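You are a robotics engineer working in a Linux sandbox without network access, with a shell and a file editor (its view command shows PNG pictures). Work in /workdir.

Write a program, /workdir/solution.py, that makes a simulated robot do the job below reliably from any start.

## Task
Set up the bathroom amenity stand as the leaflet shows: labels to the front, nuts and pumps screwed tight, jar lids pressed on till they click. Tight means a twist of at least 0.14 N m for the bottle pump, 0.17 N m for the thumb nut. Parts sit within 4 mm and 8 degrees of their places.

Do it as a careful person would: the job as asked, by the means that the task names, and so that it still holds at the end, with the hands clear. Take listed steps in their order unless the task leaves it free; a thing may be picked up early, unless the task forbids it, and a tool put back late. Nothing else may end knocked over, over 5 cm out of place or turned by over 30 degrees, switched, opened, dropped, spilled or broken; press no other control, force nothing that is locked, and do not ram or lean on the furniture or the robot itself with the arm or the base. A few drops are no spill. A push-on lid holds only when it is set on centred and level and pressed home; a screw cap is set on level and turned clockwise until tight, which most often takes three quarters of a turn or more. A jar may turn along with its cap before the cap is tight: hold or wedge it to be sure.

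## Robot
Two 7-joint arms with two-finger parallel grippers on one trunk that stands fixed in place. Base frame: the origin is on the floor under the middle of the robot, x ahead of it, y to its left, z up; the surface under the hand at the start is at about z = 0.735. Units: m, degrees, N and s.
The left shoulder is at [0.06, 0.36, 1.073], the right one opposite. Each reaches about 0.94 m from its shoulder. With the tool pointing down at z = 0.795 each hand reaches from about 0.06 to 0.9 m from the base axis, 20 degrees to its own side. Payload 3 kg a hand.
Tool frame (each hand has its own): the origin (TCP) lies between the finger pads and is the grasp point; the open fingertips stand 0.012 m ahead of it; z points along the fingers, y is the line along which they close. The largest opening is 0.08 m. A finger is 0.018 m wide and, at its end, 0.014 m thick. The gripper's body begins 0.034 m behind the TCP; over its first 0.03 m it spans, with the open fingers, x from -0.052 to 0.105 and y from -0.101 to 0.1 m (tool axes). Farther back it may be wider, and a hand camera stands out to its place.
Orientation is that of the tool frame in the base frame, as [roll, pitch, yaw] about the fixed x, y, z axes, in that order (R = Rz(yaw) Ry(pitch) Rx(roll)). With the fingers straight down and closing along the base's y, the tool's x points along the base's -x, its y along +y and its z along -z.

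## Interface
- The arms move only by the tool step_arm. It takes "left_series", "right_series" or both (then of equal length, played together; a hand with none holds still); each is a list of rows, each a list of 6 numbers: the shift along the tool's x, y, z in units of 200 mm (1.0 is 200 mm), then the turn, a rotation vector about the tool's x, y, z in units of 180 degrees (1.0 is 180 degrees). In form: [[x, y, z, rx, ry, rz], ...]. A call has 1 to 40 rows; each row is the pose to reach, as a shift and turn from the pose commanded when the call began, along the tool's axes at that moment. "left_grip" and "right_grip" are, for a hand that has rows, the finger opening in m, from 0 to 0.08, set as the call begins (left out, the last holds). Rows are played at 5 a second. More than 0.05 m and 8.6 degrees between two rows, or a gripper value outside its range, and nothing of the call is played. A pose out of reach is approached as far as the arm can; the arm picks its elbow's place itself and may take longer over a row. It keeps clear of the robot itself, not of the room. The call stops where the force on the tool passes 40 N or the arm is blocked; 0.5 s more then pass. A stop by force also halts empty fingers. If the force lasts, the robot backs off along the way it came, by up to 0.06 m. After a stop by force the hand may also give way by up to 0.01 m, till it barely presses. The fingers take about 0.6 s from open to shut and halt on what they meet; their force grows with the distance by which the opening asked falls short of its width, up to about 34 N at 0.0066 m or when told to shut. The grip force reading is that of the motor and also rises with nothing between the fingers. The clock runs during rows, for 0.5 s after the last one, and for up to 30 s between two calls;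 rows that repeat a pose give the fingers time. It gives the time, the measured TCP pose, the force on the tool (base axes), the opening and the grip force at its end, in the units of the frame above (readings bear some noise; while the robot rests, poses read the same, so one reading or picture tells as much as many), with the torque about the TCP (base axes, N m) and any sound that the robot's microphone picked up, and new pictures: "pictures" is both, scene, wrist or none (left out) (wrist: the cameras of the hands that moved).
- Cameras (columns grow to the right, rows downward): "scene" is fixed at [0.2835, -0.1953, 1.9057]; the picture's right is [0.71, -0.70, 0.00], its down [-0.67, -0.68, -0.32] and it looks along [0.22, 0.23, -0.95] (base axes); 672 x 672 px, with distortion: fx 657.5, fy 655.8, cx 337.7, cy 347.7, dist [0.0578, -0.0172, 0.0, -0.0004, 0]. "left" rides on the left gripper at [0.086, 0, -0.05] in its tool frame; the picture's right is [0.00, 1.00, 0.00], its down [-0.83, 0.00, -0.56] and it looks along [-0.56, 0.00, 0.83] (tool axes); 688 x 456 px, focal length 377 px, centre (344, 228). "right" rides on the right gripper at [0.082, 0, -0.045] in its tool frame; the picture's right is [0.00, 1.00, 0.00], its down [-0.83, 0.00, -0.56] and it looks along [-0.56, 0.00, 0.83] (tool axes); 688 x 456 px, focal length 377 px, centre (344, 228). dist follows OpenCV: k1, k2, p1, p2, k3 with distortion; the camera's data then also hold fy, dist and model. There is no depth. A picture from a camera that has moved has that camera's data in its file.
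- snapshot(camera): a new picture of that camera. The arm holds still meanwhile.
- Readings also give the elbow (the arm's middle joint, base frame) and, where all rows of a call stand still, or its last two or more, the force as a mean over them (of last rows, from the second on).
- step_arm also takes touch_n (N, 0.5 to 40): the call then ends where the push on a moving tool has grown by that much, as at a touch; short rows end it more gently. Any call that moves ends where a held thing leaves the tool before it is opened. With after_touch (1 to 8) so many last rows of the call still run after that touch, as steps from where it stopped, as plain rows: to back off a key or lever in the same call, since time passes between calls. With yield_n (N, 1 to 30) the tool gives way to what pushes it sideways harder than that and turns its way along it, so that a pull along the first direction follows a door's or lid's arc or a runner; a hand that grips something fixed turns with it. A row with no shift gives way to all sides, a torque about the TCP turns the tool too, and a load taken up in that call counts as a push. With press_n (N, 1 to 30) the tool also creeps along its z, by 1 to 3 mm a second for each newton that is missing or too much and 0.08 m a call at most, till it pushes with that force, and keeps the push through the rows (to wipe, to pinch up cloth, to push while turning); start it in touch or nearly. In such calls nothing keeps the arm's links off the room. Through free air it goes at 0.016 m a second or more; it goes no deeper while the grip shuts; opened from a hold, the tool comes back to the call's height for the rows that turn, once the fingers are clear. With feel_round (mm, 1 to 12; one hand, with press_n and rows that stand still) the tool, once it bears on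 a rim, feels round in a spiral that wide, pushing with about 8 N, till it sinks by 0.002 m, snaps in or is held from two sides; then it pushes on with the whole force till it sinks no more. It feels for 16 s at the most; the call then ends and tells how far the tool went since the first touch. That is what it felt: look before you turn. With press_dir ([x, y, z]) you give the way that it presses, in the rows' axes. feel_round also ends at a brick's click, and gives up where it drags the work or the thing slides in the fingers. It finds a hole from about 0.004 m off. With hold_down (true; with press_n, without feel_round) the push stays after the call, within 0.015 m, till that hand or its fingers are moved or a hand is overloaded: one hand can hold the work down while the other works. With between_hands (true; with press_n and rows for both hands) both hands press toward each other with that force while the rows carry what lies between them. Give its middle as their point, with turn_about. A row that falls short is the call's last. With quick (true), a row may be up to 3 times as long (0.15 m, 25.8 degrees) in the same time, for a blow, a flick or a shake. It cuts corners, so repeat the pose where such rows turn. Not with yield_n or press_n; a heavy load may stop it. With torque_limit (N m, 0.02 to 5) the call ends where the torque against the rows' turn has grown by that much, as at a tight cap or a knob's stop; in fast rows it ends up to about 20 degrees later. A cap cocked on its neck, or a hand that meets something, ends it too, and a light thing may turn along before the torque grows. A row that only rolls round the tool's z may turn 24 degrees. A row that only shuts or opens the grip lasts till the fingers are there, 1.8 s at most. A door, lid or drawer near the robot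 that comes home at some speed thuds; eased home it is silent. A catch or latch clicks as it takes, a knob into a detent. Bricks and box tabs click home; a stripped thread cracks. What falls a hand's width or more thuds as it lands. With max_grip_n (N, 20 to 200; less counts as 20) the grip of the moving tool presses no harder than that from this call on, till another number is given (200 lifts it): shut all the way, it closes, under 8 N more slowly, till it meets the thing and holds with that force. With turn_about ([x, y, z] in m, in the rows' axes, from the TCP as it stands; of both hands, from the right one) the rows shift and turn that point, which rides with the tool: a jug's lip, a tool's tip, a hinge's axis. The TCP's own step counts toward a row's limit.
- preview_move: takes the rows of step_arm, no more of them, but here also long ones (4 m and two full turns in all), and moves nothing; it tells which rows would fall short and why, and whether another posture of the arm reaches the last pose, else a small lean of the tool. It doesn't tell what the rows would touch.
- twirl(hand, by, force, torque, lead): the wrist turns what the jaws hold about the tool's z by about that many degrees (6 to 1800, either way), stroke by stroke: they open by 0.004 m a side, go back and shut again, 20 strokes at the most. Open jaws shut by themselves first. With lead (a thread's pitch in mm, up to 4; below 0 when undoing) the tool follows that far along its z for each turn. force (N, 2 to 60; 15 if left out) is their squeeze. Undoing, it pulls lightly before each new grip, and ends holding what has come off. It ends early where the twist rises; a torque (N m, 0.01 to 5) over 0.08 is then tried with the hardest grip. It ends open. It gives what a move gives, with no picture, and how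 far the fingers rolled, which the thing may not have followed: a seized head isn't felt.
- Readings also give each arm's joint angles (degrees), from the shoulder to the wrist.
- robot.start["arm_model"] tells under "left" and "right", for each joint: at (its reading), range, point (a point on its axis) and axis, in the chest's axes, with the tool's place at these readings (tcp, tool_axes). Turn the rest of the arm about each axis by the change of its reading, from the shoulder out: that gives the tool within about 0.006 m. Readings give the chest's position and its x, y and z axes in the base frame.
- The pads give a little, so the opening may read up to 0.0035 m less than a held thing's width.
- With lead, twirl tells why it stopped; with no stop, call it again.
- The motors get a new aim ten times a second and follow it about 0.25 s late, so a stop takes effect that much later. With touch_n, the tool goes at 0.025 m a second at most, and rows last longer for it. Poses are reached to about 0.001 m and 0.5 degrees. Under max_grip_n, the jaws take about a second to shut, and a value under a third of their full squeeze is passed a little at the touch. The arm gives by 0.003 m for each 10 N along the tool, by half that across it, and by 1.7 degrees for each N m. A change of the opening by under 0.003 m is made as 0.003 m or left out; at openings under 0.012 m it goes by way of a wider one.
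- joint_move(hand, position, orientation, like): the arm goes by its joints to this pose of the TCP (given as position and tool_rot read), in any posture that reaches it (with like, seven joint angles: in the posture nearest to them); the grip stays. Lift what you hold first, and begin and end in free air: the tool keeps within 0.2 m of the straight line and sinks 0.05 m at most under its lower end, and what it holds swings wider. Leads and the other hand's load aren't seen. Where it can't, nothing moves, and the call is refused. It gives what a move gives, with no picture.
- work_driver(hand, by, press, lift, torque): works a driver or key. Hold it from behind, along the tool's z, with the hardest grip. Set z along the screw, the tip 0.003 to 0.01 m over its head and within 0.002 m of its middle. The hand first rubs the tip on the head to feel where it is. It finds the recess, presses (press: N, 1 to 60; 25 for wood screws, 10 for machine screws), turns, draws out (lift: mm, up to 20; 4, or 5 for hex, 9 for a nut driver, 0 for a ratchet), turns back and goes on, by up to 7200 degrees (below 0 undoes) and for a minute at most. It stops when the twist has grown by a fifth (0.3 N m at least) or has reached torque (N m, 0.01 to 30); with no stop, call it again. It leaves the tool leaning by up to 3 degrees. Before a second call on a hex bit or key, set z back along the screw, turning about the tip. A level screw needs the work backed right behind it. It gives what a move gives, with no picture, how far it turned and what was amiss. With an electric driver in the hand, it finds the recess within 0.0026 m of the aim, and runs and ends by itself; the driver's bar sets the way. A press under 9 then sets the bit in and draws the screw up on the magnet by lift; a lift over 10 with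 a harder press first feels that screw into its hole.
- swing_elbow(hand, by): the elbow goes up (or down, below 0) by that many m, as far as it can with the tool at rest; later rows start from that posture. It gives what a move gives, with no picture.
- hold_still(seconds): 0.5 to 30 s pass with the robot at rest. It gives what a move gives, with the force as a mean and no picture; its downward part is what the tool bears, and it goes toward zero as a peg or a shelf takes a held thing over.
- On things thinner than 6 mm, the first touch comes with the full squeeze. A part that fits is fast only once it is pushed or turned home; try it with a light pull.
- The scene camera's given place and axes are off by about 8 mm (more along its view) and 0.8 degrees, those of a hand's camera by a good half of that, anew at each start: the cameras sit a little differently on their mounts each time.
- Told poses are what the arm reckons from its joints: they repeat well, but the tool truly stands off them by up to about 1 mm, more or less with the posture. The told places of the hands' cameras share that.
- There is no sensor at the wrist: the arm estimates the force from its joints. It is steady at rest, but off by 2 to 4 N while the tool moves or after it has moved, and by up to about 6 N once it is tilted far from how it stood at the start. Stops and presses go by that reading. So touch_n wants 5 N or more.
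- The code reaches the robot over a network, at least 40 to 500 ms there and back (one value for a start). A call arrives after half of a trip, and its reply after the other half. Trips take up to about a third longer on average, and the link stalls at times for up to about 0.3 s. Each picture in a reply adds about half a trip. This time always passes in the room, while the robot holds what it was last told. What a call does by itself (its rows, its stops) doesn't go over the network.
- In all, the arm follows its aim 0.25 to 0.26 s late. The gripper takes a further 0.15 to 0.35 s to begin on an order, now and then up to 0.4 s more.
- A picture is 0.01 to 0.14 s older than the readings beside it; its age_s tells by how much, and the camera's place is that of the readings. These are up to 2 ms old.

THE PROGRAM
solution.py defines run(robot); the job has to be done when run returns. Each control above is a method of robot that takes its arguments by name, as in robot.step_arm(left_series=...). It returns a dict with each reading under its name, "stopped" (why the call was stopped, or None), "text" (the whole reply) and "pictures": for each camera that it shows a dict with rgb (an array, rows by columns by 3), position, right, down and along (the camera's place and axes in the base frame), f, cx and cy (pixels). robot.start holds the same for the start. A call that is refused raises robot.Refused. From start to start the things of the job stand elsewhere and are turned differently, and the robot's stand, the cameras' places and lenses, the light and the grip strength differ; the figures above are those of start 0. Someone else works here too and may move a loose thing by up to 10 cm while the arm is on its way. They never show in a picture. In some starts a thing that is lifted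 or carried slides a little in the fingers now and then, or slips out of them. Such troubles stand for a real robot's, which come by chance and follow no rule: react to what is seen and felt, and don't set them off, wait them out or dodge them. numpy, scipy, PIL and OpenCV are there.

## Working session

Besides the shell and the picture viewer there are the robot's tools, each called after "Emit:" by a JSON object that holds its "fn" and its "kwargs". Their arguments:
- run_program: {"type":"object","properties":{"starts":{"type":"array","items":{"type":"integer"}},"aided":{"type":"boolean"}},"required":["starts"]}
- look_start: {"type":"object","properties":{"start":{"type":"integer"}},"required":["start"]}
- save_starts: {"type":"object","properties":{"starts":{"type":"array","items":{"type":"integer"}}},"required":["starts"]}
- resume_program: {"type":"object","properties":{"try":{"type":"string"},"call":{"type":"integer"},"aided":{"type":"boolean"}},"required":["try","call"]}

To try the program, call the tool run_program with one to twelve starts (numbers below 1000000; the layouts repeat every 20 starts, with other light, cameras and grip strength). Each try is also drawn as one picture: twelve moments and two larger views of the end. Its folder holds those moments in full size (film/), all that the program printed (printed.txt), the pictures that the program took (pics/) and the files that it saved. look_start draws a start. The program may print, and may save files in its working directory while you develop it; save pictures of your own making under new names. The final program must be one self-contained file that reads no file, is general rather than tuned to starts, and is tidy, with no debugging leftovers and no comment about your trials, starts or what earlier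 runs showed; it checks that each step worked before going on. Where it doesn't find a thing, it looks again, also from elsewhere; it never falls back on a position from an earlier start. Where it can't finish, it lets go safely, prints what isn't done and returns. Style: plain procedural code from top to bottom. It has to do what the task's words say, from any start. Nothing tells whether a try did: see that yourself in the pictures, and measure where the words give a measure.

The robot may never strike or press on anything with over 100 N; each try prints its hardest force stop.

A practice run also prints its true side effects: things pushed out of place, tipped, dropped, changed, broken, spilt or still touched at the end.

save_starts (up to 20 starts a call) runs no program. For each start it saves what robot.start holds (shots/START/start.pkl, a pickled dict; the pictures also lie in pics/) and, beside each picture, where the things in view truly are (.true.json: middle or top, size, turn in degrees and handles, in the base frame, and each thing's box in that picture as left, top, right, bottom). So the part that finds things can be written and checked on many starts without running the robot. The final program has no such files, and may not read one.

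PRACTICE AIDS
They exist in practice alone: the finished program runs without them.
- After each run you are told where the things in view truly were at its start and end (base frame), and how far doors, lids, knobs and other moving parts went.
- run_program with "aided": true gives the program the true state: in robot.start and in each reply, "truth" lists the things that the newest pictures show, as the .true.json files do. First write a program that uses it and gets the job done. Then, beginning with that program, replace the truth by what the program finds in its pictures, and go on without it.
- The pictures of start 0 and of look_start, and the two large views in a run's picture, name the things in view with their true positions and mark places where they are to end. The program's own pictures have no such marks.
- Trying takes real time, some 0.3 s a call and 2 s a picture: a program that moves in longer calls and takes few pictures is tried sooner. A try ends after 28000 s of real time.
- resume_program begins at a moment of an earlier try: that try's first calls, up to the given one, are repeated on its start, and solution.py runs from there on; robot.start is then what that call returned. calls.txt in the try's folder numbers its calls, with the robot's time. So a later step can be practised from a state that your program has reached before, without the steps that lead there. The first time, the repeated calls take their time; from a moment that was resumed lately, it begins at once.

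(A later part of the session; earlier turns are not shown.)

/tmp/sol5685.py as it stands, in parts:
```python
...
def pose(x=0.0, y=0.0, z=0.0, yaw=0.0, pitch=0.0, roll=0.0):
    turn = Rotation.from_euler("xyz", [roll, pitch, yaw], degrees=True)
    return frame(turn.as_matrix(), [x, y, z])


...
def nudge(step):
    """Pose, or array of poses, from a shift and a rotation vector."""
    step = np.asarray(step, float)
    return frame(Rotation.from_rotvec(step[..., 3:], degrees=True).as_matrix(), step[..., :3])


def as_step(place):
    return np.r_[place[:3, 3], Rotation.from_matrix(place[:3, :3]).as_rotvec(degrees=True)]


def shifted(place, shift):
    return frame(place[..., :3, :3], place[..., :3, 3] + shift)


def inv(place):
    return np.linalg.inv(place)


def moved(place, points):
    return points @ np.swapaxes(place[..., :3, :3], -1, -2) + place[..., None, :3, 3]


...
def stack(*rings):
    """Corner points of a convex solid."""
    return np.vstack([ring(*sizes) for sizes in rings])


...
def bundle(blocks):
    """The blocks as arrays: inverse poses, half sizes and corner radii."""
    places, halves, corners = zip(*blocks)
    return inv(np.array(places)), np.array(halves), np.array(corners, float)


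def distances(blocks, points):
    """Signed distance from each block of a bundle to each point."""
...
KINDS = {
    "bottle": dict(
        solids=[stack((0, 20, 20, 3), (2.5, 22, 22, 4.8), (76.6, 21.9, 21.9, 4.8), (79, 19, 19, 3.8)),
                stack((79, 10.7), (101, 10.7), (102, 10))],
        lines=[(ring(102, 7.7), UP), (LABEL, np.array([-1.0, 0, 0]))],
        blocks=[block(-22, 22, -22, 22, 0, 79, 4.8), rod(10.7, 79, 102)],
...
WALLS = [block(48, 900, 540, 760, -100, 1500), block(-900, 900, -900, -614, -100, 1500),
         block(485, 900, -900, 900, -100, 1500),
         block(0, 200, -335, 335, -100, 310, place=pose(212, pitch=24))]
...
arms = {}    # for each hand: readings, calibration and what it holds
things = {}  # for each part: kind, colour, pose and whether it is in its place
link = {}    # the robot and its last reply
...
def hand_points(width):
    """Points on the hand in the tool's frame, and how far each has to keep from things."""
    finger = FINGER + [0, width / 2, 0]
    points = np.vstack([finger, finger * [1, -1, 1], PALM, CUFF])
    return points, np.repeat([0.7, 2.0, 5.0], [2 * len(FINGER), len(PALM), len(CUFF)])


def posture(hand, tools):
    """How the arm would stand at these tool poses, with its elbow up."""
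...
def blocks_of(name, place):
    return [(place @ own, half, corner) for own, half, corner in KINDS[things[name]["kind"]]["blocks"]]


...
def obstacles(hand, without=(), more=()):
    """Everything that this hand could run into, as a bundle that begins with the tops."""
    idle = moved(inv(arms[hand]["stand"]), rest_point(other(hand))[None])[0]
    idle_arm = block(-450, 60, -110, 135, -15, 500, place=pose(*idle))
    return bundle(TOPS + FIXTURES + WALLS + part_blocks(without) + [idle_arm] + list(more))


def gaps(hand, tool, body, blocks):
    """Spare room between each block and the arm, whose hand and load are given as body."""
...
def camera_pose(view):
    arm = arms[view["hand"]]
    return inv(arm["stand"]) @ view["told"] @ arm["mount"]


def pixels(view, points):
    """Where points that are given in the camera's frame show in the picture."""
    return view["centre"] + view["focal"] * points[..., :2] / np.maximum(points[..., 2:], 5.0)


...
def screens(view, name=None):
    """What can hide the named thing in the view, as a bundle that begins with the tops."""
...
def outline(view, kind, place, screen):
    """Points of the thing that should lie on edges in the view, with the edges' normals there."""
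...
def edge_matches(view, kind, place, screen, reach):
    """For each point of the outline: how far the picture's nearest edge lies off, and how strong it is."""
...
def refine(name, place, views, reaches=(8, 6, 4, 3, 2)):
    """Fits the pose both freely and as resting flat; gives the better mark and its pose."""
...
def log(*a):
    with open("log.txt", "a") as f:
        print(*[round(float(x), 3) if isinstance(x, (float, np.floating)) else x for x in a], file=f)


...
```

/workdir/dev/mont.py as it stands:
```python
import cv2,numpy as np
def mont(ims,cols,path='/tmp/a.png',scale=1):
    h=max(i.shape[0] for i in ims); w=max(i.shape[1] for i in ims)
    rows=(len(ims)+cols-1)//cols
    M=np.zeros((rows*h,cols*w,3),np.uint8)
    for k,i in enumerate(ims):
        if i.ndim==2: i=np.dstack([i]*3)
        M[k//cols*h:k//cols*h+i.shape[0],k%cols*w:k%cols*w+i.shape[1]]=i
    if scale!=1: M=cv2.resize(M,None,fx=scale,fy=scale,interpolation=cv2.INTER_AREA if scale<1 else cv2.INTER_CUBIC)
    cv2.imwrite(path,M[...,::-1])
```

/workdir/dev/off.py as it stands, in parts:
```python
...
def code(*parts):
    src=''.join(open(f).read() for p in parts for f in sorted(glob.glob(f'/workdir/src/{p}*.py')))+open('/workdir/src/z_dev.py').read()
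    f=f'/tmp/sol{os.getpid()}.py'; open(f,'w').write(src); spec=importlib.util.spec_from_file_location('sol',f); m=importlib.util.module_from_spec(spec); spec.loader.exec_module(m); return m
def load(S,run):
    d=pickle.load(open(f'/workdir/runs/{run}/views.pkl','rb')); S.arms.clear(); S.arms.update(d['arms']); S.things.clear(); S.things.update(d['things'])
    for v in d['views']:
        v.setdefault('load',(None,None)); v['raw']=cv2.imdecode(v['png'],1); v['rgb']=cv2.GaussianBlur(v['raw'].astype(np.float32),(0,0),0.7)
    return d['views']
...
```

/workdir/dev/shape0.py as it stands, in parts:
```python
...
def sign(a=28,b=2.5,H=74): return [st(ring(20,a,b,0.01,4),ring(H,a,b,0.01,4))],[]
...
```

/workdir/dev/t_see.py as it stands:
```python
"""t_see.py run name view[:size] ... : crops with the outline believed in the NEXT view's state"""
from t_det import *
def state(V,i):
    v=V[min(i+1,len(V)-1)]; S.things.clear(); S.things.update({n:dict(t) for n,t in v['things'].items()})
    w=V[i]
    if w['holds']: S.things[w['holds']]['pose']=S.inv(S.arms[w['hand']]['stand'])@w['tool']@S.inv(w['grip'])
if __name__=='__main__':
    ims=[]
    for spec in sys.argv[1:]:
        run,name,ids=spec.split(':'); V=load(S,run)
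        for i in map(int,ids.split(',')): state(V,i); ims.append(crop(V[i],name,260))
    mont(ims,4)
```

View /tmp/a.png

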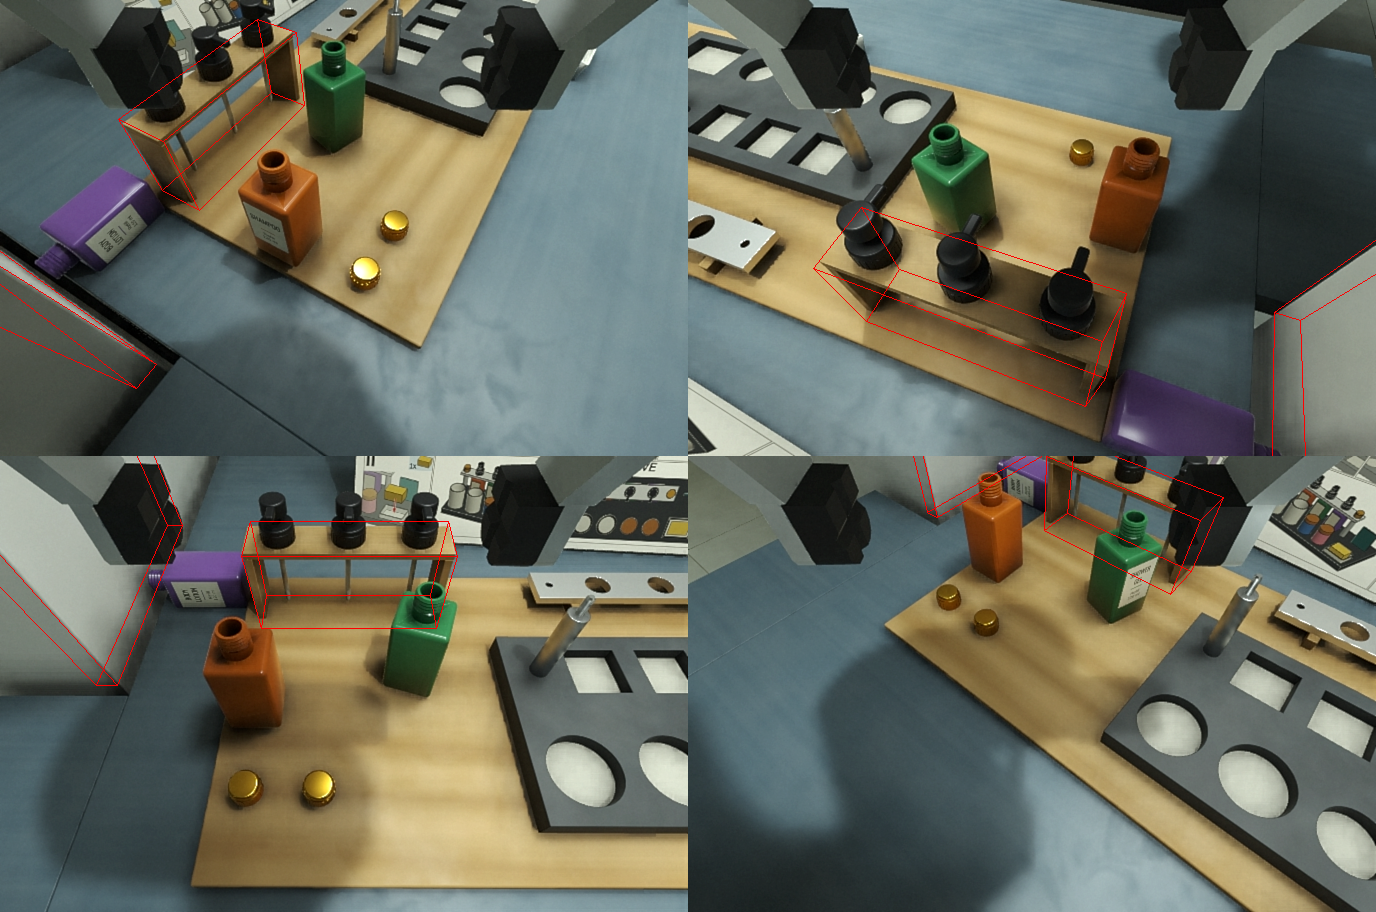

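```bash
cd /workdir/dev; cat > t_niche.py <<'E'
"""best achievable clearance for rolled grips and top drags on a lying bottle"""
from off import *
import time
S=code(*'abcdefgh'); np.set_printoptions(precision=1,suppress=True,linewidth=200)
def world(s):
    A,T,wall=pickle.load(open(f'/workdir/dev/world{s}.pkl','rb')); S.arms.clear(); S.arms.update(A); S.things.clear(); S.things.update(T); S.WALLS[3]=wall
    for a in A.values(): a.update(failed=[],holds=None,grip=None,resting=True)
    for t in T.values(): t.update(moves=0,done=False,fastened=False)
    S.link['rooms']={}
def es(f,x0,lo,hi,rng,it=40,n=24):
    x,fx,s=x0,f(x0),0.15
    for _ in range(it):
        X=np.clip(x+rng.normal(size=(n,len(x)))*(hi-lo)*s*rng.random((n,1)),lo,hi); F=[f(y) for y in X]; i=np.argmax(F)
        if F[i]>fx: x,fx=X[i],F[i]
        else: s*=.75
    return fx,x
if __name__=='__main__':
  for s in map(int,sys.argv[1:]):
    world(s); name=[n for n,t in S.things.items() if t['kind']=='bottle' and t['pose'][2,2]<.5][0]; place=S.things[name]['pose']
    for n,t in S.things.items():
        if n==name: break
        t['pose']=t['goal']
    ax=place[:3,2]; yaw=np.degrees(np.arctan2(ax[1],ax[0])); F=S.pose(*place[:2,3],0,yaw)   # x along bottle
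    blocks=S.obstacles('left',[name]); own=S.bundle(S.blocks_of(name,place)); rng=np.random.default_rng(0)
    tips=lambda w:S.hand_points(w)[0][:2*len(S.FINGER)]
    def drag(x):
        u,v,a,b,c,w=x; tool=F@S.nudge([0,0,0,b,c,0])@S.pose(yaw=a)@S.DOWN; P=S.moved(tool,tips(w)); low=P[P[:,2].argmin()]
        return S.shifted(tool,S.moved(F,np.array([[u,v,44.]]))[0]-low),w
    def val(tool,w):
        arm=S.posture('left',tool); g=S.gaps('left',tool,S.hand_points(w),blocks)
        return min(g[3:].min(),g[:3].min()+8,713-arm['span'],154-abs(arm['roll']+45),70-arm['twist'],arm['fold'])
    lo,hi=np.array([8,-15,-180,-50,-50,0.]),np.array([72,15,180,50,50,80.]); f=lambda x:val(*drag(x)); t0=time.time()
    X=rng.uniform(lo,hi,(2500,6)); Fv=np.array([f(x) for x in X]); R=sorted([es(f,X[i],lo,hi,rng,25,16) for i in np.argsort(-Fv)[:8]],key=lambda r:-r[0])
    for fx,x in R[:4]: t=drag(x)[0]; print(s,'drag',round(fx,1),x,'z',t[:3,2].round(2)*100,'cam',t[:3,0]*100,'span',S.posture('left',t)['span'].round())
    def grip(x,flip):
        u,rho,lean,depth=x; R=F@S.pose(u,0,22)@S.pose(roll=rho)@S.pose(yaw=flip,pitch=lean)@S.DOWN
        w=44*(np.cos(np.radians(rho))+abs(np.sin(np.radians(rho))))-4*abs(np.sin(np.radians(2*rho)))
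        return R@S.pose(z=-depth),w+5
    for flip in (0,180):
        lo,hi=np.array([8,-40,-70,-3.]),np.array([72,40,70,22.])
        def f(x):
            t,w=grip(x,flip); tip=(x[3]-12.5)*np.cos(np.radians(x[2]))-9*abs(np.sin(np.radians(x[2])))
            cover=22*(np.cos(np.radians(x[1]))-abs(np.sin(np.radians(x[1]))))-tip   # how far the high finger passes the top edge
            return min(val(t,w),2*(cover-6),S.distances(own,S.moved(t,S.PALM)).min()+3)
        X=rng.uniform(lo,hi,(1000,4)); Fv=np.array([f(x) for x in X]); R=sorted([es(f,X[i],lo,hi,rng,25,16) for i in np.argsort(-Fv)[:4]],key=lambda r:-r[0])
        print(s,'grip',flip,round(R[0][0],1),R[0][1],round(time.time()-t0),flush=True)
E
export OMP_NUM_THREADS=1; (python3 t_niche.py 2 8 > /tmp/f1.txt 2>&1 &); python3 t_niche.py 6 17; sleep 3; cat /tmp/f1.txt
```

```text
6 drag 26.9 [ 12.1  14.7 108.7 -15.6 -32.7  53.5] z [ 25.  53. -81.] cam [88.9 20.1 41.2] span 514.0
6 drag 26.8 [ 16.4  14.7 -62.6 -15.6 -29.9  75.4] z [ 26.  49. -83.] cam [-82.3 -33.9 -45.6] span 499.0
6 drag 25.4 [  25.    15.  -145.8  -20.6  -29.3   40.8] z [ 34.  48. -81.] cam [-60.1  77.2  20.7] span 525.0
6 drag 23.6 [  19.1    4.2 -137.4  -22.3  -30.8   39.9] z [ 36.  50. -79.] cam [-70.3  70.1  12.3] span 529.0
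6 grip 0 19.7 [24.  -8.9  2.1 14.1] 21
6 grip 180 10.0 [ 40.5 -24.3  27.9  17.3] 29
17 drag 33.5 [ 53.7   9.9 165.5  -4.9 -28.1  72.4] z [ -4.  47. -88.] cam [-0.  88.  47.5] span 451.0
17 drag 33.2 [ 51.2   3.1 165.6  -5.9 -25.2  78.6] z [ -1.  44. -90.] cam [-1.  90.  43.6] span 446.0
17 drag 33.2 [  27.9    2.2 -180.     0.1  -14.6   61. ] z [ -7.  24. -97.] cam [-25.3  93.4  25.3] span 463.0
17 drag 30.7 [ 66.8   9.9 159.4 -10.2 -28.1  50.8] z [  4.  50. -87.] cam [ 8.3 86.3 49.9] span 442.0
17 grip 0 8.5 [  8.  -11.9  18.   21.7] 20
17 grip 180 20.3 [ 34.3 -10.3  10.   15.6] 27
2 drag 7.7 [ 13.8   6.5 -14.7 -43.2  13.9  47.2] z [ 68. -22. -70.] cam [-27.  -96.2   3.8] span 632.0
2 drag 6.5 [ 36.4  -0.8  24.5 -31.7   2.1   6.2] z [ 53.  -3. -85.] cam [ 34.3 -90.6  24.9] span 642.0
2 drag 5.4 [ 32.   -7.8  18.5 -29.6   4.    3.2] z [ 49.  -7. -87.] cam [ 25.9 -94.1  22. ] span 652.0
2 drag 5.0 [ 26.4  -2.7 -38.6  -0.6 -24.1  34.8] z [  1.  41. -91.] cam [-62.3 -71.2 -32.5] span 692.0
2 grip 0 -5.4 [ 11.9 -36.6  12.1  10.1] 20
2 grip 180 -10.7 [72.  -1.1 37.6  8.1] 27
8 drag 10.6 [ 62.2  -4.8 -17.5   7.4 -35.2  78.2] z [-12.  58. -81.] cam [-33.5 -79.1 -51.2] span 621.0
8 drag 10.2 [ 20.5   4.3 -12.5 -22.9   7.3  18.7] z [ 39. -12. -91.] cam [-22.4 -97.4   3.7] span 570.0
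8 drag 9.8 [ 64.5  -2.4 -17.1  23.7 -32.   68.4] z [-38.  51. -77.] cam [-37.5 -84.6 -38. ] span 686.0
8 drag 7.9 [ 15.3  -7.4  -9.1 -24.6   9.   12.8] z [ 42. -15. -90.] cam [-17.6 -98.1   8.4] span 577.0
8 grip 0 3.7 [ 22.6 -25.3   6.7  14. ] 22
8 grip 180 -3.4 [ 11.5 -34.6  10.3  13.1] 29
```

```bash
cd /workdir/dev; cat > t_hook.py <<'E'
from t_niche import *
for s in map(int,sys.argv[1:]):
    world(s); name=[n for n,t in S.things.items() if t['kind']=='bottle' and t['pose'][2,2]<.5][0]; place=S.things[name]['pose']
    for n,t in S.things.items():
        if n==name: break
        t['pose']=t['goal']
    ax=place[:3,2]; yaw=np.degrees(np.arctan2(ax[1],ax[0])); F=S.pose(*place[:2,3],0,yaw)   # x along bottle
    blocks=S.obstacles('left',[name]); own=S.bundle(S.blocks_of(name,place)); rng=np.random.default_rng(0)
    def hook(x):
        u,v,a,b,c,w=x; tool=F@S.nudge([0,0,0,b,c,0])@S.pose(yaw=a)@S.DOWN; P=S.moved(tool,S.FINGER+[0,w/2,0]); low=P[P[:,2].argmin()]
        return S.shifted(tool,S.moved(F,np.array([[u,v,44.-9]]))[0]-low),w
    def parts(tool,w):
        arm=S.posture('left',tool); g=np.min([S.gaps('left',S.shifted(tool,d),S.hand_points(w),blocks) for d in([0,0,0],[-40,0,0])],0)
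        return np.r_[g[3:].min(),g[:3].min()+6,3*S.distances(own,S.moved(tool,S.hand_points(w)[0])).min(),713-arm['span'],154-abs(arm['roll']+45),70-arm['twist'],arm['fold']],g.argmin()
    lo,hi=np.array([8,-50,-180,-50,-50,0.]),np.array([72,-22,180,50,50,80.]); f=lambda x:parts(*hook(x))[0].min(); t0=time.time()
    X=rng.uniform(lo,hi,(2500,6)); Fv=np.array([f(x) for x in X]); R=sorted([es(f,X[i],lo,hi,rng,30,16) for i in np.argsort(-Fv)[:10]],key=lambda r:-r[0])
    for fx,x in R[:5]: t=hook(x)[0]; print(s,'hook',round(fx,1),x,'z',t[:3,2].round(2)*100,'cam',t[:3,0]*100,parts(*hook(x)))
E
export OMP_NUM_THREADS=1; (python3 t_hook.py 2 > /tmp/f1.txt 2>&1 &); python3 t_hook.py 8; sleep 3; cat /tmp/f1.txt
```

```text
8 hook 2.1 [ 16.5 -27.2 -18.6 -36.6   8.2   6.2] z [ 59. -13. -79.] cam [-29.8 -95.2  -6.4] (array([  2.1,  23.7,   2.7, 137. , 103.6,   4.5,   2.6]), np.int64(7))
8 hook 1.9 [  8.4 -26.8   2.5 -34.1  11.4  22.6] z [ 56. -19. -81.] cam [ -2.1 -97.7  21. ] (array([  1.9,  27.3,   2.4, 124.5,  55.3,  31.1,   3.4]), np.int64(24))
8 hook 1.6 [ 18.7 -27.9 -31.1 -39.2   8.5  72. ] z [ 63. -14. -77.] cam [-44.3 -87.2 -20.9] (array([  1.6,  39. ,   2.8, 125.3, 117.3,   2.1,   2.7]), np.int64(24))
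8 hook 1.2 [ 27.4 -32.7 -14.2 -32.8   8.4   8.1] z [ 54. -14. -83.] cam [-24.6 -96.9   0.1] (array([  1.2,  30.2,   7.3, 126.4,  62. ,  41.1,   1.3]), np.int64(24))
8 hook 1.2 [ 16.8 -41.1   9.8 -31.9   5.9  20.7] z [ 53. -10. -84.] cam [ 11.6 -97.6  18.6] (array([  1.2,  30.8,  21.2, 111.9,  22.7,  55.3,   2.4]), np.int64(7))
2 hook 5.7 [ 13.7 -32.   -2.8 -45.    9.8  74.8] z [ 70. -15. -69.] cam [ -9.8 -98.8  11.8] (array([ 5.7, 28.2,  6. , 39.9, 68.1, 34.1,  8.6]), np.int64(31))
2 hook -0.8 [ 11.5 -31.1  -2.1 -34.8  11.7  16. ] z [ 57. -19. -80.] cam [ -9.  -98.1  17. ] (array([-0.8, 24.4, 12.3, 42.7, 53.4, 46.3, 16.7]), np.int64(32))
2 hook -1.4 [ 42.4 -41.6  24.5 -39.5   2.4   9.1] z [ 64.  -4. -77.] cam [ 30.7 -90.3  30. ] (array([-1.4, 20.9,  4.5, 39.5, 20.4, 53.2,  7.1]), np.int64(31))
2 hook -1.5 [ 21.2 -26.5   5.6 -40.5   7.4  18.2] z [ 65. -12. -75.] cam [  3.  -98.3  18.1] (array([-1.5, 17.7, -0.9, 53. , 52.6, 40. ,  7.2]), np.int64(32))
2 hook -1.6 [ 14.1 -44.9  -8.1 -34.7  10.3  11.4] z [ 57. -17. -81.] cam [-16.9 -98.2   8.6] (array([-1.6, 22.8, -0.7, 32.9, 55.2, 50. , 17.3]), np.int64(32))
```

```bash
cd /workdir/dev; python3 - <<'E'
from t_see import *
ims=[];P=[]
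for run,i,pl in(('012_start104',106,S.pose(34.83,-405.7,9,90)),('012_start154',102,S.pose(33.9,-404.9,9,89.6)),('012_start112',266,S.pose(33.81,-405.92,9,90.3)),('012_start112',267,S.pose(33.81,-405.92,9,90.3)),('012_start104',110,S.pose(44.93,-137.46,16.9,0.8)),('012_start154',113,S.pose(43.19,-138.69,16.9,0)),('012_start154',114,S.pose(43.19,-138.69,16.9,0))):
    V=load(S,run); v=V[i]; cam=S.camera_pose(v); side=np.sign((S.inv(pl)@cam)[0,3])
    g=np.mgrid[80:-6:-.25,-32:32:.25]; pts=np.c_[np.full(g[0].size,2.4*side),g[1].ravel()*side,g[0].ravel()]
    u=S.pixels(v,S.moved(S.inv(cam)@pl,pts)).reshape(g[0].shape+(2,)).astype(np.float32)
    im=cv2.remap(v['raw'],u,None,cv2.INTER_CUBIC); im=np.clip(im*1.6,0,255).astype(np.uint8)
    for z in range(0,75,10): cv2.line(im,(0,(80-z)*4),(8,(80-z)*4),(255,0,0),1)
    ims.append(im); P.append(np.log(im[:,88:168,0].mean(1)+10))
mont(ims,4)
P=np.array(P); 
for k in (0,1,3,4): print(k,' '.join(f'{80-j//4}:{P[k,j]-np.median(P[k]):.1f}' for j in range(24,300,8)))
E
```

```text
bash:  5747 Killed                     python3 - <<'E'
from t_see import *
ims=[];P=[]
for run,i,pl in(('012_start104',106,S.pose(34.83,-405.7,9,90)),('012_start154',102,S.pose(33.9,-404.9,9,89.6)),('012_start112',266,S.pose(33.81,-405.92,9,90.3)),('012_start112',267,S.pose(33.81,-405.92,9,90.3)),('012_start104',110,S.pose(44.93,-137.46,16.9,0.8)),('012_start154',113,S.pose(43.19,-138.69,16.9,0)),('012_start154',114,S.pose(43.19,-138.69,16.9,0))):
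    V=load(S,run); v=V[i]; cam=S.camera_pose(v); side=np.sign((S.inv(pl)@cam)[0,3])
    g=np.mgrid[80:-6:-.25,-32:32:.25]; pts=np.c_[np.full(g[0].size,2.4*side),g[1].ravel()*side,g[0].ravel()]
    u=S.pixels(v,S.moved(S.inv(cam)@pl,pts)).reshape(g[0].shape+(2,)).astype(np.float32)
    im=cv2.remap(v['raw'],u,None,cv2.INTER_CUBIC); im=np.clip(im*1.6,0,255).astype(np.uint8)
    for z in range(0,75,10): cv2.line(im,(0,(80-z)*4),(8,(80-z)*4),(255,0,0),1)
    ims.append(im); P.append(np.log(im[:,88:168,0].mean(1)+10))
mont(ims,4)
P=np.array(P); 
for k in (0,1,3,4): print(k,' '.join(f'{80-j//4}:{P[k,j]-np.median(P[k]):.1f}' for j in range(24,300,8)))
E
```

View /tmp/a.png

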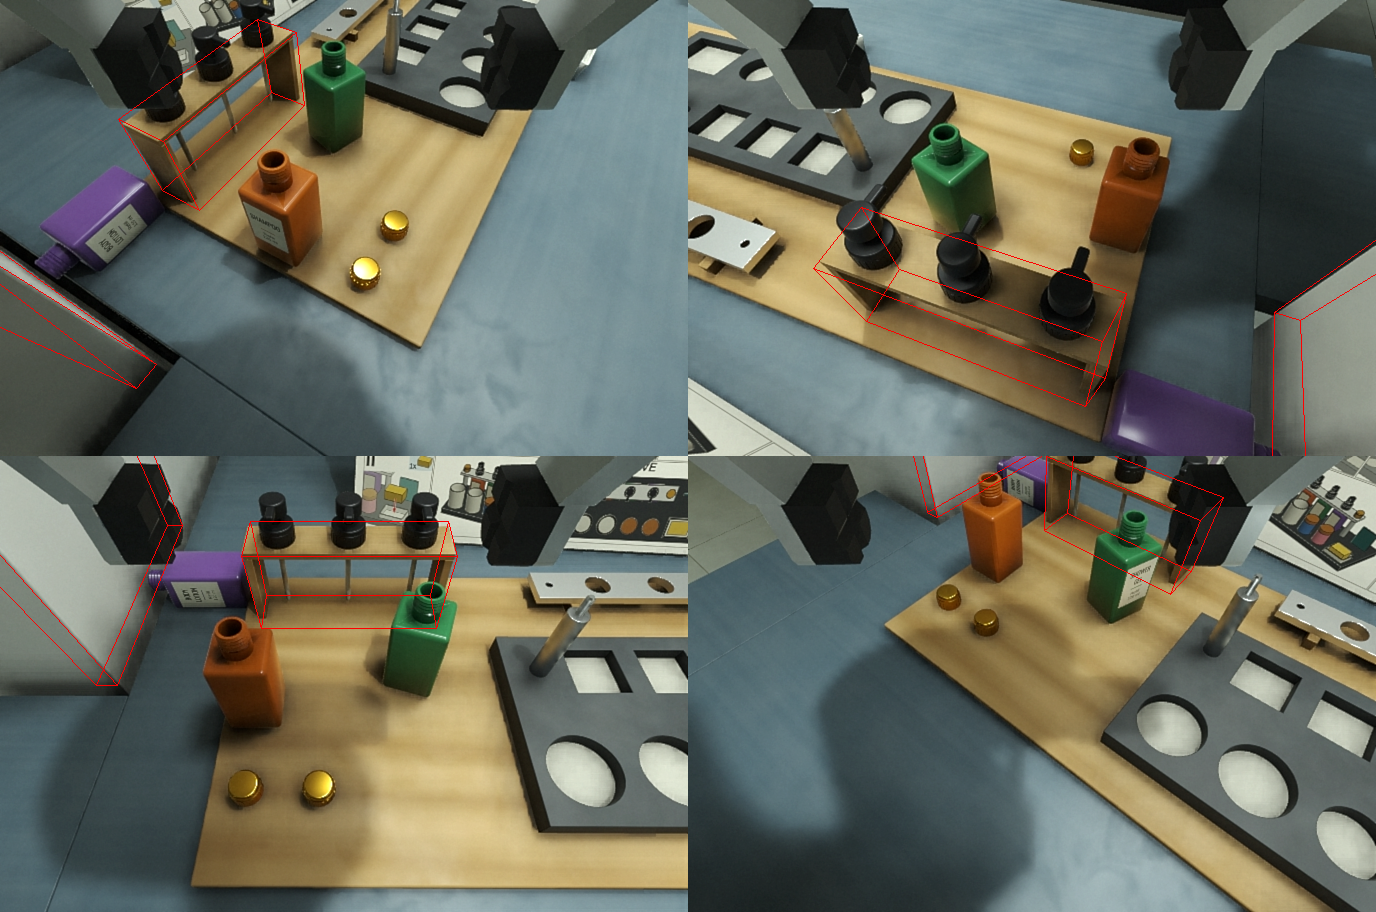

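```bash
cd /workdir/dev; python3 - <<'E'
s=open('off.py').read()
old=s[s.index("    for v in d['views']:"):s.index("NAMES=")]
new='''    return [Lazy(v) for v in d['views']]
class Lazy(dict):
    def __missing__(v,k):
        if k=='load': return (None,None)
        if k=='raw': return cv2.imdecode(v['png'],1)
        if k=='rgb':
            v['rgb']=cv2.GaussianBlur(v['raw'].astype(np.float32),(0,0),0.7); return v['rgb']
        raise KeyError(k)
'''
open('off.py','w').write(s.replace(old,new))
E
python3 - <<'E'
from t_see import *
ims=[];P=[]
for run,i,pl in(('012_start104',106,S.pose(34.83,-405.7,9,90)),('012_start154',102,S.pose(33.9,-404.9,9,89.6)),('012_start112',266,S.pose(33.81,-405.92,9,90.3)),('012_start112',267,S.pose(33.81,-405.92,9,90.3)),('012_start104',110,S.pose(44.93,-137.46,16.9,0.8)),('012_start154',113,S.pose(43.19,-138.69,16.9,0)),('012_start154',114,S.pose(43.19,-138.69,16.9,0))):
    V=load(S,run); v=V[i]; cam=S.camera_pose(v); side=np.sign((S.inv(pl)@cam)[0,3])
    g=np.mgrid[80:-6:-.25,-32:32:.25]; pts=np.c_[np.full(g[0].size,2.4*side),g[1].ravel()*side,g[0].ravel()]
    u=S.pixels(v,S.moved(S.inv(cam)@pl,pts)).reshape(g[0].shape+(2,)).astype(np.float32)
    im=cv2.remap(v['raw'],u,None,cv2.INTER_CUBIC); im=np.clip(im*1.6,0,255).astype(np.uint8)
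    for z in range(0,75,10): cv2.line(im,(0,(80-z)*4),(8,(80-z)*4),(255,0,0),1)
    ims.append(im); P.append(np.log(im[:,88:168,0].mean(1)+10))
mont(ims,4)
P=np.array(P); 
for k in (0,1,3,4): print(k,' '.join(f'{80-j//4}:{P[k,j]-np.median(P[k]):.1f}' for j in range(24,300,8)))
E
```

```text
0 74:-0.7 72:-0.9 70:-1.0 68:-0.7 66:-0.0 64:0.6 62:0.5 60:0.2 58:-0.9 56:-1.0 54:-0.4 52:0.3 50:0.4 48:-0.0 46:-0.9 44:-0.8 42:-0.1 40:0.4 38:0.4 36:0.0 34:-0.3 32:-0.6 30:-0.2 28:0.5 26:-0.0 24:-0.2 22:0.2 20:0.1 18:-0.5 16:-1.0 14:-0.7 12:-0.2 10:-0.0 8:0.0 6:0.1
1 74:-0.0 72:-1.0 70:-1.0 68:-1.0 66:-0.5 64:0.2 62:0.5 60:0.4 58:-0.3 56:-1.0 54:-0.8 52:0.1 50:0.4 48:0.3 46:-0.4 44:-0.9 42:-0.4 40:0.3 38:0.5 36:0.3 34:-0.1 32:-0.5 30:-0.5 28:0.2 26:0.3 24:-0.2 22:-0.1 20:0.1 18:-0.2 16:-0.8 14:-0.9 12:-0.4 10:-0.1 8:-0.0 6:0.0
3 74:-0.8 72:-0.9 70:-1.0 68:-0.9 66:-0.3 64:0.4 62:0.3 60:0.0 58:-1.0 56:-0.9 54:-0.4 52:0.3 50:0.4 48:-0.3 46:-1.0 44:-0.8 42:-0.0 40:0.4 38:0.3 36:-0.1 34:-0.3 32:-0.6 30:-0.3 28:0.6 26:-0.4 24:-0.2 22:0.2 20:-0.0 18:-0.8 16:-1.0 14:-0.5 12:0.0 10:0.1 8:0.2 6:0.2
4 74:-0.0 72:-0.1 70:-0.1 68:-0.0 66:0.3 64:0.8 62:1.0 60:0.9 58:0.1 56:-0.6 54:-0.6 52:0.5 50:0.7 48:0.7 46:-0.2 44:-0.8 42:-0.4 40:0.6 38:0.7 36:0.6 34:-0.0 32:-0.5 30:-0.7 28:0.6 26:0.5 24:-0.4 22:0.3 20:0.5 18:0.1 16:-0.9 14:-1.0 12:-1.0 10:-0.6 8:-0.4 6:-0.2
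```

View /tmp/a.png

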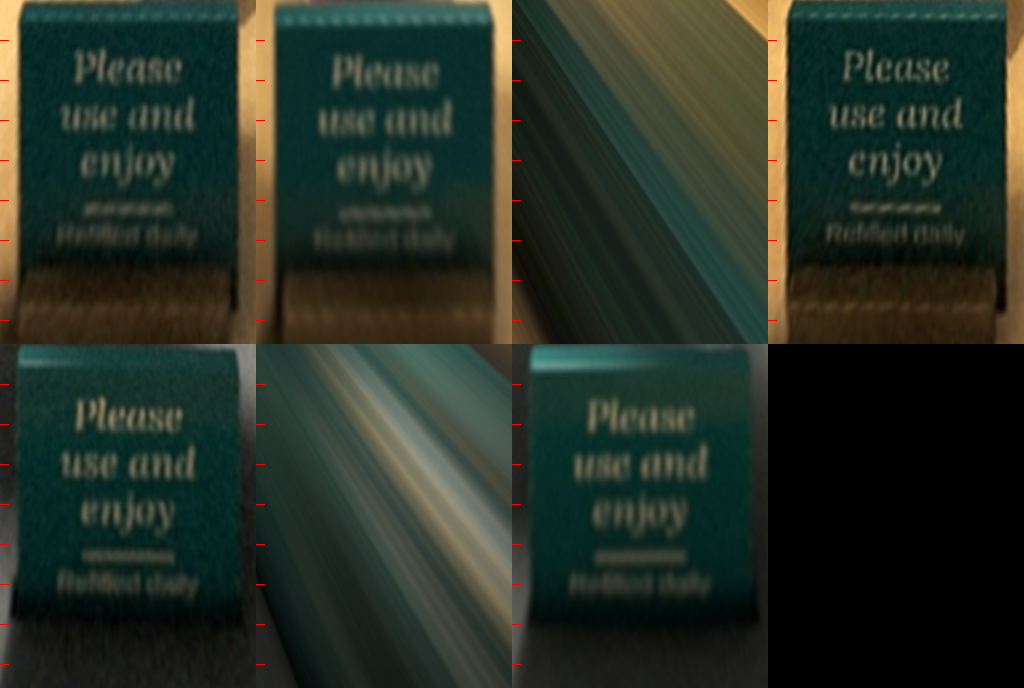

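```bash
cd /workdir/dev; grep -h "located.*pump\|in hand.*pump\|before grasp.*pump" ../runs/012_start154/log.txt ../runs/012_start104/log.txt | cut -c1-150; grep -h "located.*pump" ../runs/012_start154/log.txt | head -3 | awk '{print $(NF-1),$NF}'
```

```text
located shampoo pump 0.859 True 2 [144.38 384.35  89.76   0.     0.     6.85] views [73, 74]
before grasp shampoo pump 0.686 0.781 [-0.04  0.01 -0.13] [-0.11 -0.09 -0.07] view 75
in hand shampoo pump 0.784 0.784 [ 0.17 -0.34  0.01  0.04 -0.67  0.22] view 76
located shampoo pump 0.712 True 2 [  44.7   107.05  114.42    1.6    -0.89 -177.79] views [77, 78]
before grasp shampoo pump 0.784 0.787 [-0.01  0.02 -0.68] [ 0.26 -0.78  0.05] view 79
located shampoo pump 0.708 True 3 [ 44.22 106.97 107.1   -0.    -0.   130.58] views [80, 81, 82]
located shower gel pump 0.758 True 2 [143.9  322.35  89.77  -0.    -0.    -3.53] views [83, 84]
before grasp shower gel pump 0.851 0.776 [-0.12  0.01 -1.12] [ 0.17  0.04 -0.15] view 85
in hand shower gel pump 0.768 0.768 [ 0.02 -0.45  0.04  0.1  -0.73 -0.01] view 86
located shower gel pump 0.778 True 2 [ 44.09  42.58 114.7   -0.01   0.   175.13] views [87, 88]
before grasp shower gel pump 0.786 0.783 [-0.02  0.04  0.51] [-0.56 -1.04 -0.01] view 89
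located shower gel pump 0.653 True 2 [ 43.81  41.99 106.71  -0.    -0.   127.89] views [90, 91]
located body lotion pump 0.779 True 2 [144.06 260.6   89.7   -0.    -0.    -4.9 ] views [92, 93]
before grasp body lotion pump 0.836 0.777 [-0.05  0.05 -0.39] [-0.06 -0.43 -0.07] view 94
in hand body lotion pump 0.729 0.729 [-0.41 -0.38 -0.1   0.13 -0.4  -0.01] view 95
located body lotion pump 0.803 True 2 [ 43.93 -22.92 114.34  -0.01   0.   176.48] views [96, 97]
before grasp body lotion pump 0.745 0.787 [-0.02  0.05 -0.16] [-0.08 -0.35  0.1 ] view 98
located body lotion pump 0.659 True 2 [ 43.19 -23.41 106.82  -0.    -0.    74.06] views [99, 100]
located shampoo pump 0.986 True 2 [143.68 385.15  89.91   0.    -0.     4.24] views [76, 77]
before grasp shampoo pump 0.813 0.794 [ 0.02 -0.07 -0.49] [ 0.05 -0.61  0.04] view 78
in hand shampoo pump 0.821 0.821 [ 0.21  0.31  0.1  -0.16 -0.33 -0.03] view 79
located shampoo pump 0.734 True 2 [ 45.89 107.29 114.61   0.     0.   -94.78] views [80, 81]
before grasp shampoo pump 0.756 0.78 [-0.03  0.1  -0.42] [0.57 0.28 0.18] view 82
located shampoo pump 0.776 True 3 [  45.1   107.07  107.02    0.     -0.   -155.48] views [83, 84, 85]
located shower gel pump 0.817 True 2 [144.34 323.13  89.84  -0.     0.    -3.68] views [86, 87]
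before grasp shower gel pump 0.823 0.75 [ 0.06 -0.01  0.33] [-0.11 -0.01 -0.12] view 88
in hand shower gel pump 0.766 0.766 [ 0.35 -0.16  0.12 -0.04  0.08 -0.09] view 89
located shower gel pump 0.71 True 2 [  45.74   42.07  114.7     0.      0.   -177.94] views [90, 91]
before grasp shower gel pump 0.778 0.783 [-0.04  0.02 -0.13] [-0.27  0.01  0.01] view 92
located shower gel pump 0.686 True 2 [ 45.51  41.86 107.65  -0.     0.   159.77] views [93, 94]
located body lotion pump 0.924 True 2 [144.3  261.19  89.74  -0.    -0.    -4.15] views [95, 96]
before grasp body lotion pump 0.869 0.774 [-0.01  0.08 -0.51] [-0.14 -0.18  0.  ] view 97
in hand body lotion pump 0.831 0.831 [-0.09  0.15  0.12 -0.23 -0.57  0.5 ] view 98
located body lotion pump 0.855 True 2 [ 44.95 -22.93 114.26  -0.01   0.   176.41] views [99, 100]
before grasp body lotion pump 0.777 0.785 [-0.03  0.05 -0.01] [0.24 0.02 0.1 ] view 101
located body lotion pump 0.746 True 3 [ 45.24 -23.34 106.96  -0.    -0.   167.39] views [102, 103, 104]
[73, 74]
[77, 78]
81, 82]
```

```bash
cd /workdir/dev; python3 - <<'E'
from t_see import *
ims=[]
for run,name,ids,k in(('012_start154','shampoo pump',(73,74),74),('012_start154','shampoo pump',(76,),76),('012_start154','shampoo pump',(77,78),78),('012_start104','shampoo pump',(76,77),77),('012_start104','shower gel pump',(86,87),87),('012_start104','shampoo pump',(83,84,85),85)):
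    V=load(S,run)
    for i in ids:
        state(V,k); v=V[i]; pl=S.things[name]['pose']; loc=S.moved(S.inv(S.camera_pose(v))@pl,np.array([[-3,0,24.]]))[0]; c=S.pixels(v,loc); size=300; sc=size/2/(36*v['focal']/loc[2])
        im=cv2.warpAffine((255*np.clip(v['raw']/150.,0,1)**.6).astype(np.uint8),np.array([[-sc,0,size/2+sc*c[0]],[0,-sc,size/2+sc*c[1]]]),(size,size),flags=cv2.INTER_CUBIC)
        P,N,_=S.outline(v,'pump',pl,S.screens(v,name))
        for u in S.pixels(v,S.moved(S.inv(S.camera_pose(v))@pl,P)): cv2.circle(im,tuple(np.round(size/2-(u-c)*sc).astype(int)),1,(0,255,255),-1)
        ims.append(im)
mont(ims,4)
E
```

```text
(no output)
```

View /tmp/a.png

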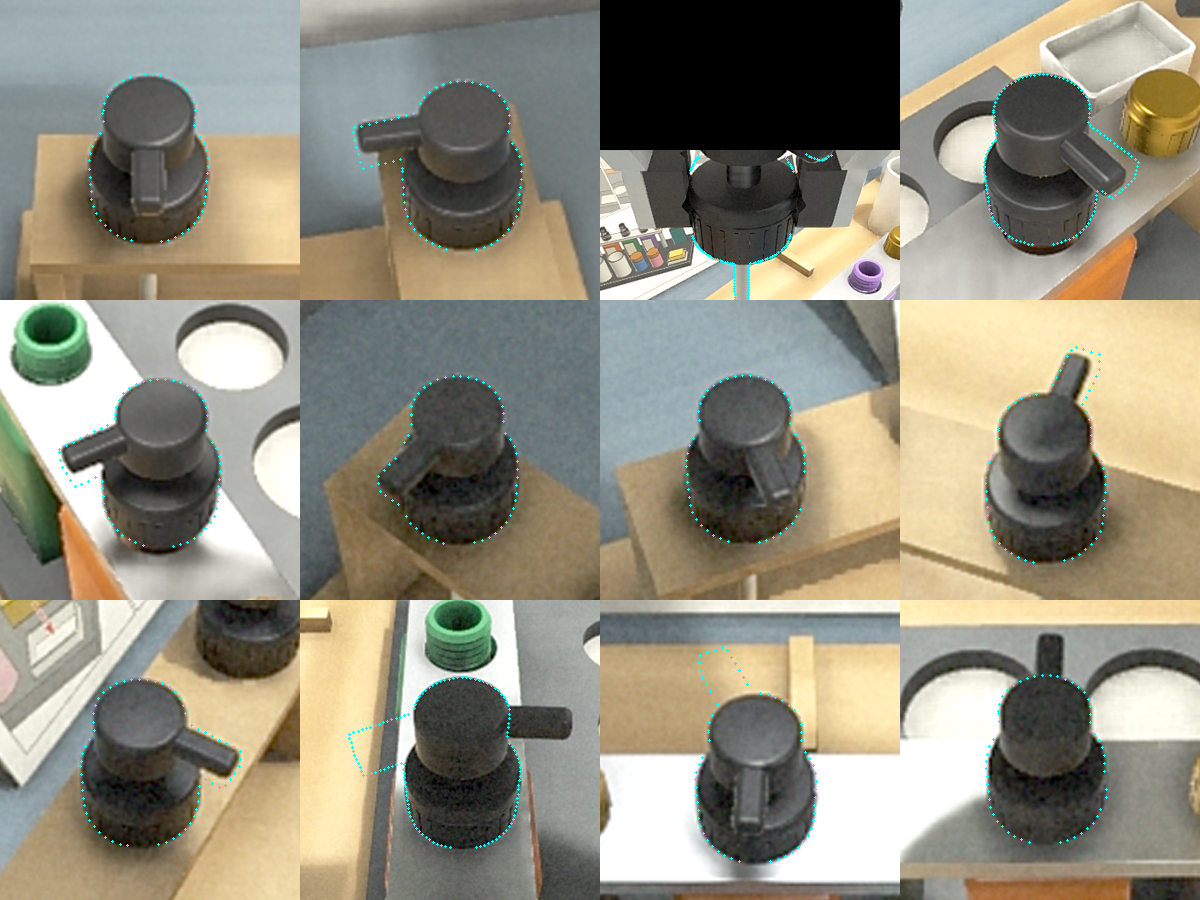

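```bash
cd /workdir/dev; cat > t_noz.py <<'E'
from t_see import *
import re
from scipy.optimize import minimize
def noz(a,z0,z1,r,L): return S.moved(S.pose(0,0,(z0+z1)/2,pitch=-90),S.stack((5,(z1-z0)/2,a,r,16),(L-.6,(z1-z0)/2,a,r,16),(L,(z1-z0)/2-.6,a-.6,max(r-.6,0),16)))
D=[]
for run in('012_start154','012_start104','012_start112','012_start120','012_start141'):
    V=load(S,run); A={h:dict(a) for h,a in S.arms.items()}
    for l in open(f'/workdir/runs/{run}/log.txt'):
        m=re.match(r'located (.*pump) [\d.]+ True \d \[(.*?)\] views \[(.*)\]',l)
        if m:
            x=np.array(m[2].split(),float)
            if x[0]>140 and abs(x[2]-90)<1:
                vs=[V[int(i)] for i in m[3].split(',')]; state(V,vs[-1]['id'])
                for v in vs: v['rgb']
                D.append((A,m[1],S.pose(*x[:3]),vs,[S.screens(v,m[1]) for v in vs],dict(S.things)))
print(len(D))
def cost(p,show=False):
    S.KINDS['pump']['solids'][2]=noz(*p); e=[]
    for A,n,pl,vs,sc,T in D:
        S.arms.update(A)
        for v,s in zip(vs,sc):
            m=S.edge_matches(v,'pump',pl,s,4); k=(m['points'][:,0]<-12)&(m['points'][:,2]>25)&(m['height']>5); e+=list(m['offset'][k])
    e=np.array(e); return np.mean(np.log(1+(e/.5)**2))
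r=minimize(cost,[3.2,31.5,36.5,1.5,25],method='Nelder-Mead',options=dict(maxfev=150,initial_simplex=np.array([3.2,31.5,36.5,1.5,25])+np.vstack([np.zeros(5),np.diag([-.6,-1,-1,.7,.8])])))
print(r.x,r.fun,cost([3.5,30.5,37,0,25])); cost(r.x)
for A,n,pl,vs,sc,T in D:
    S.arms.update(A); S.things.update(T); print([round(S.as_step(S.refine(n,pl@S.pose(yaw=y),vs)[1])[5],1) for y in(-6,0,6)],end=' ')
E
OMP_NUM_THREADS=1 python3 t_noz.py
```

```text
15
[ 3.2  30.41 35.73  1.78 24.37] 0.40001551881560293 2.538164898405577
[np.float64(-0.5), np.float64(-0.5), np.float64(-0.5)] [np.float64(0.4), np.float64(0.4), np.float64(0.4)] [np.float64(0.4), np.float64(0.4), np.float64(0.4)] [np.float64(-0.2), np.float64(-0.1), np.float64(-0.1)] [np.float64(0.5), np.float64(0.5), np.float64(0.5)] [np.float64(0.7), np.float64(0.7), np.float64(0.7)] [np.float64(0.5), np.float64(0.5), np.float64(0.5)] [np.float64(-0.8), np.float64(-0.8), np.float64(-0.8)] [np.float64(-1.0), np.float64(-1.0), np.float64(-1.0)] [np.float64(0.4), np.float64(0.4), np.float64(0.4)] [np.float64(-0.8), np.float64(-0.8), np.float64(-0.7)] [np.float64(0.4), np.float64(0.4), np.float64(0.4)] [np.float64(-0.6), np.float64(-0.7), np.float64(-0.6)] [np.float64(1.1), np.float64(1.1), np.float64(1.1)] [np.float64(0.8), np.float64(0.8), np.float64(0.9)] 
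```

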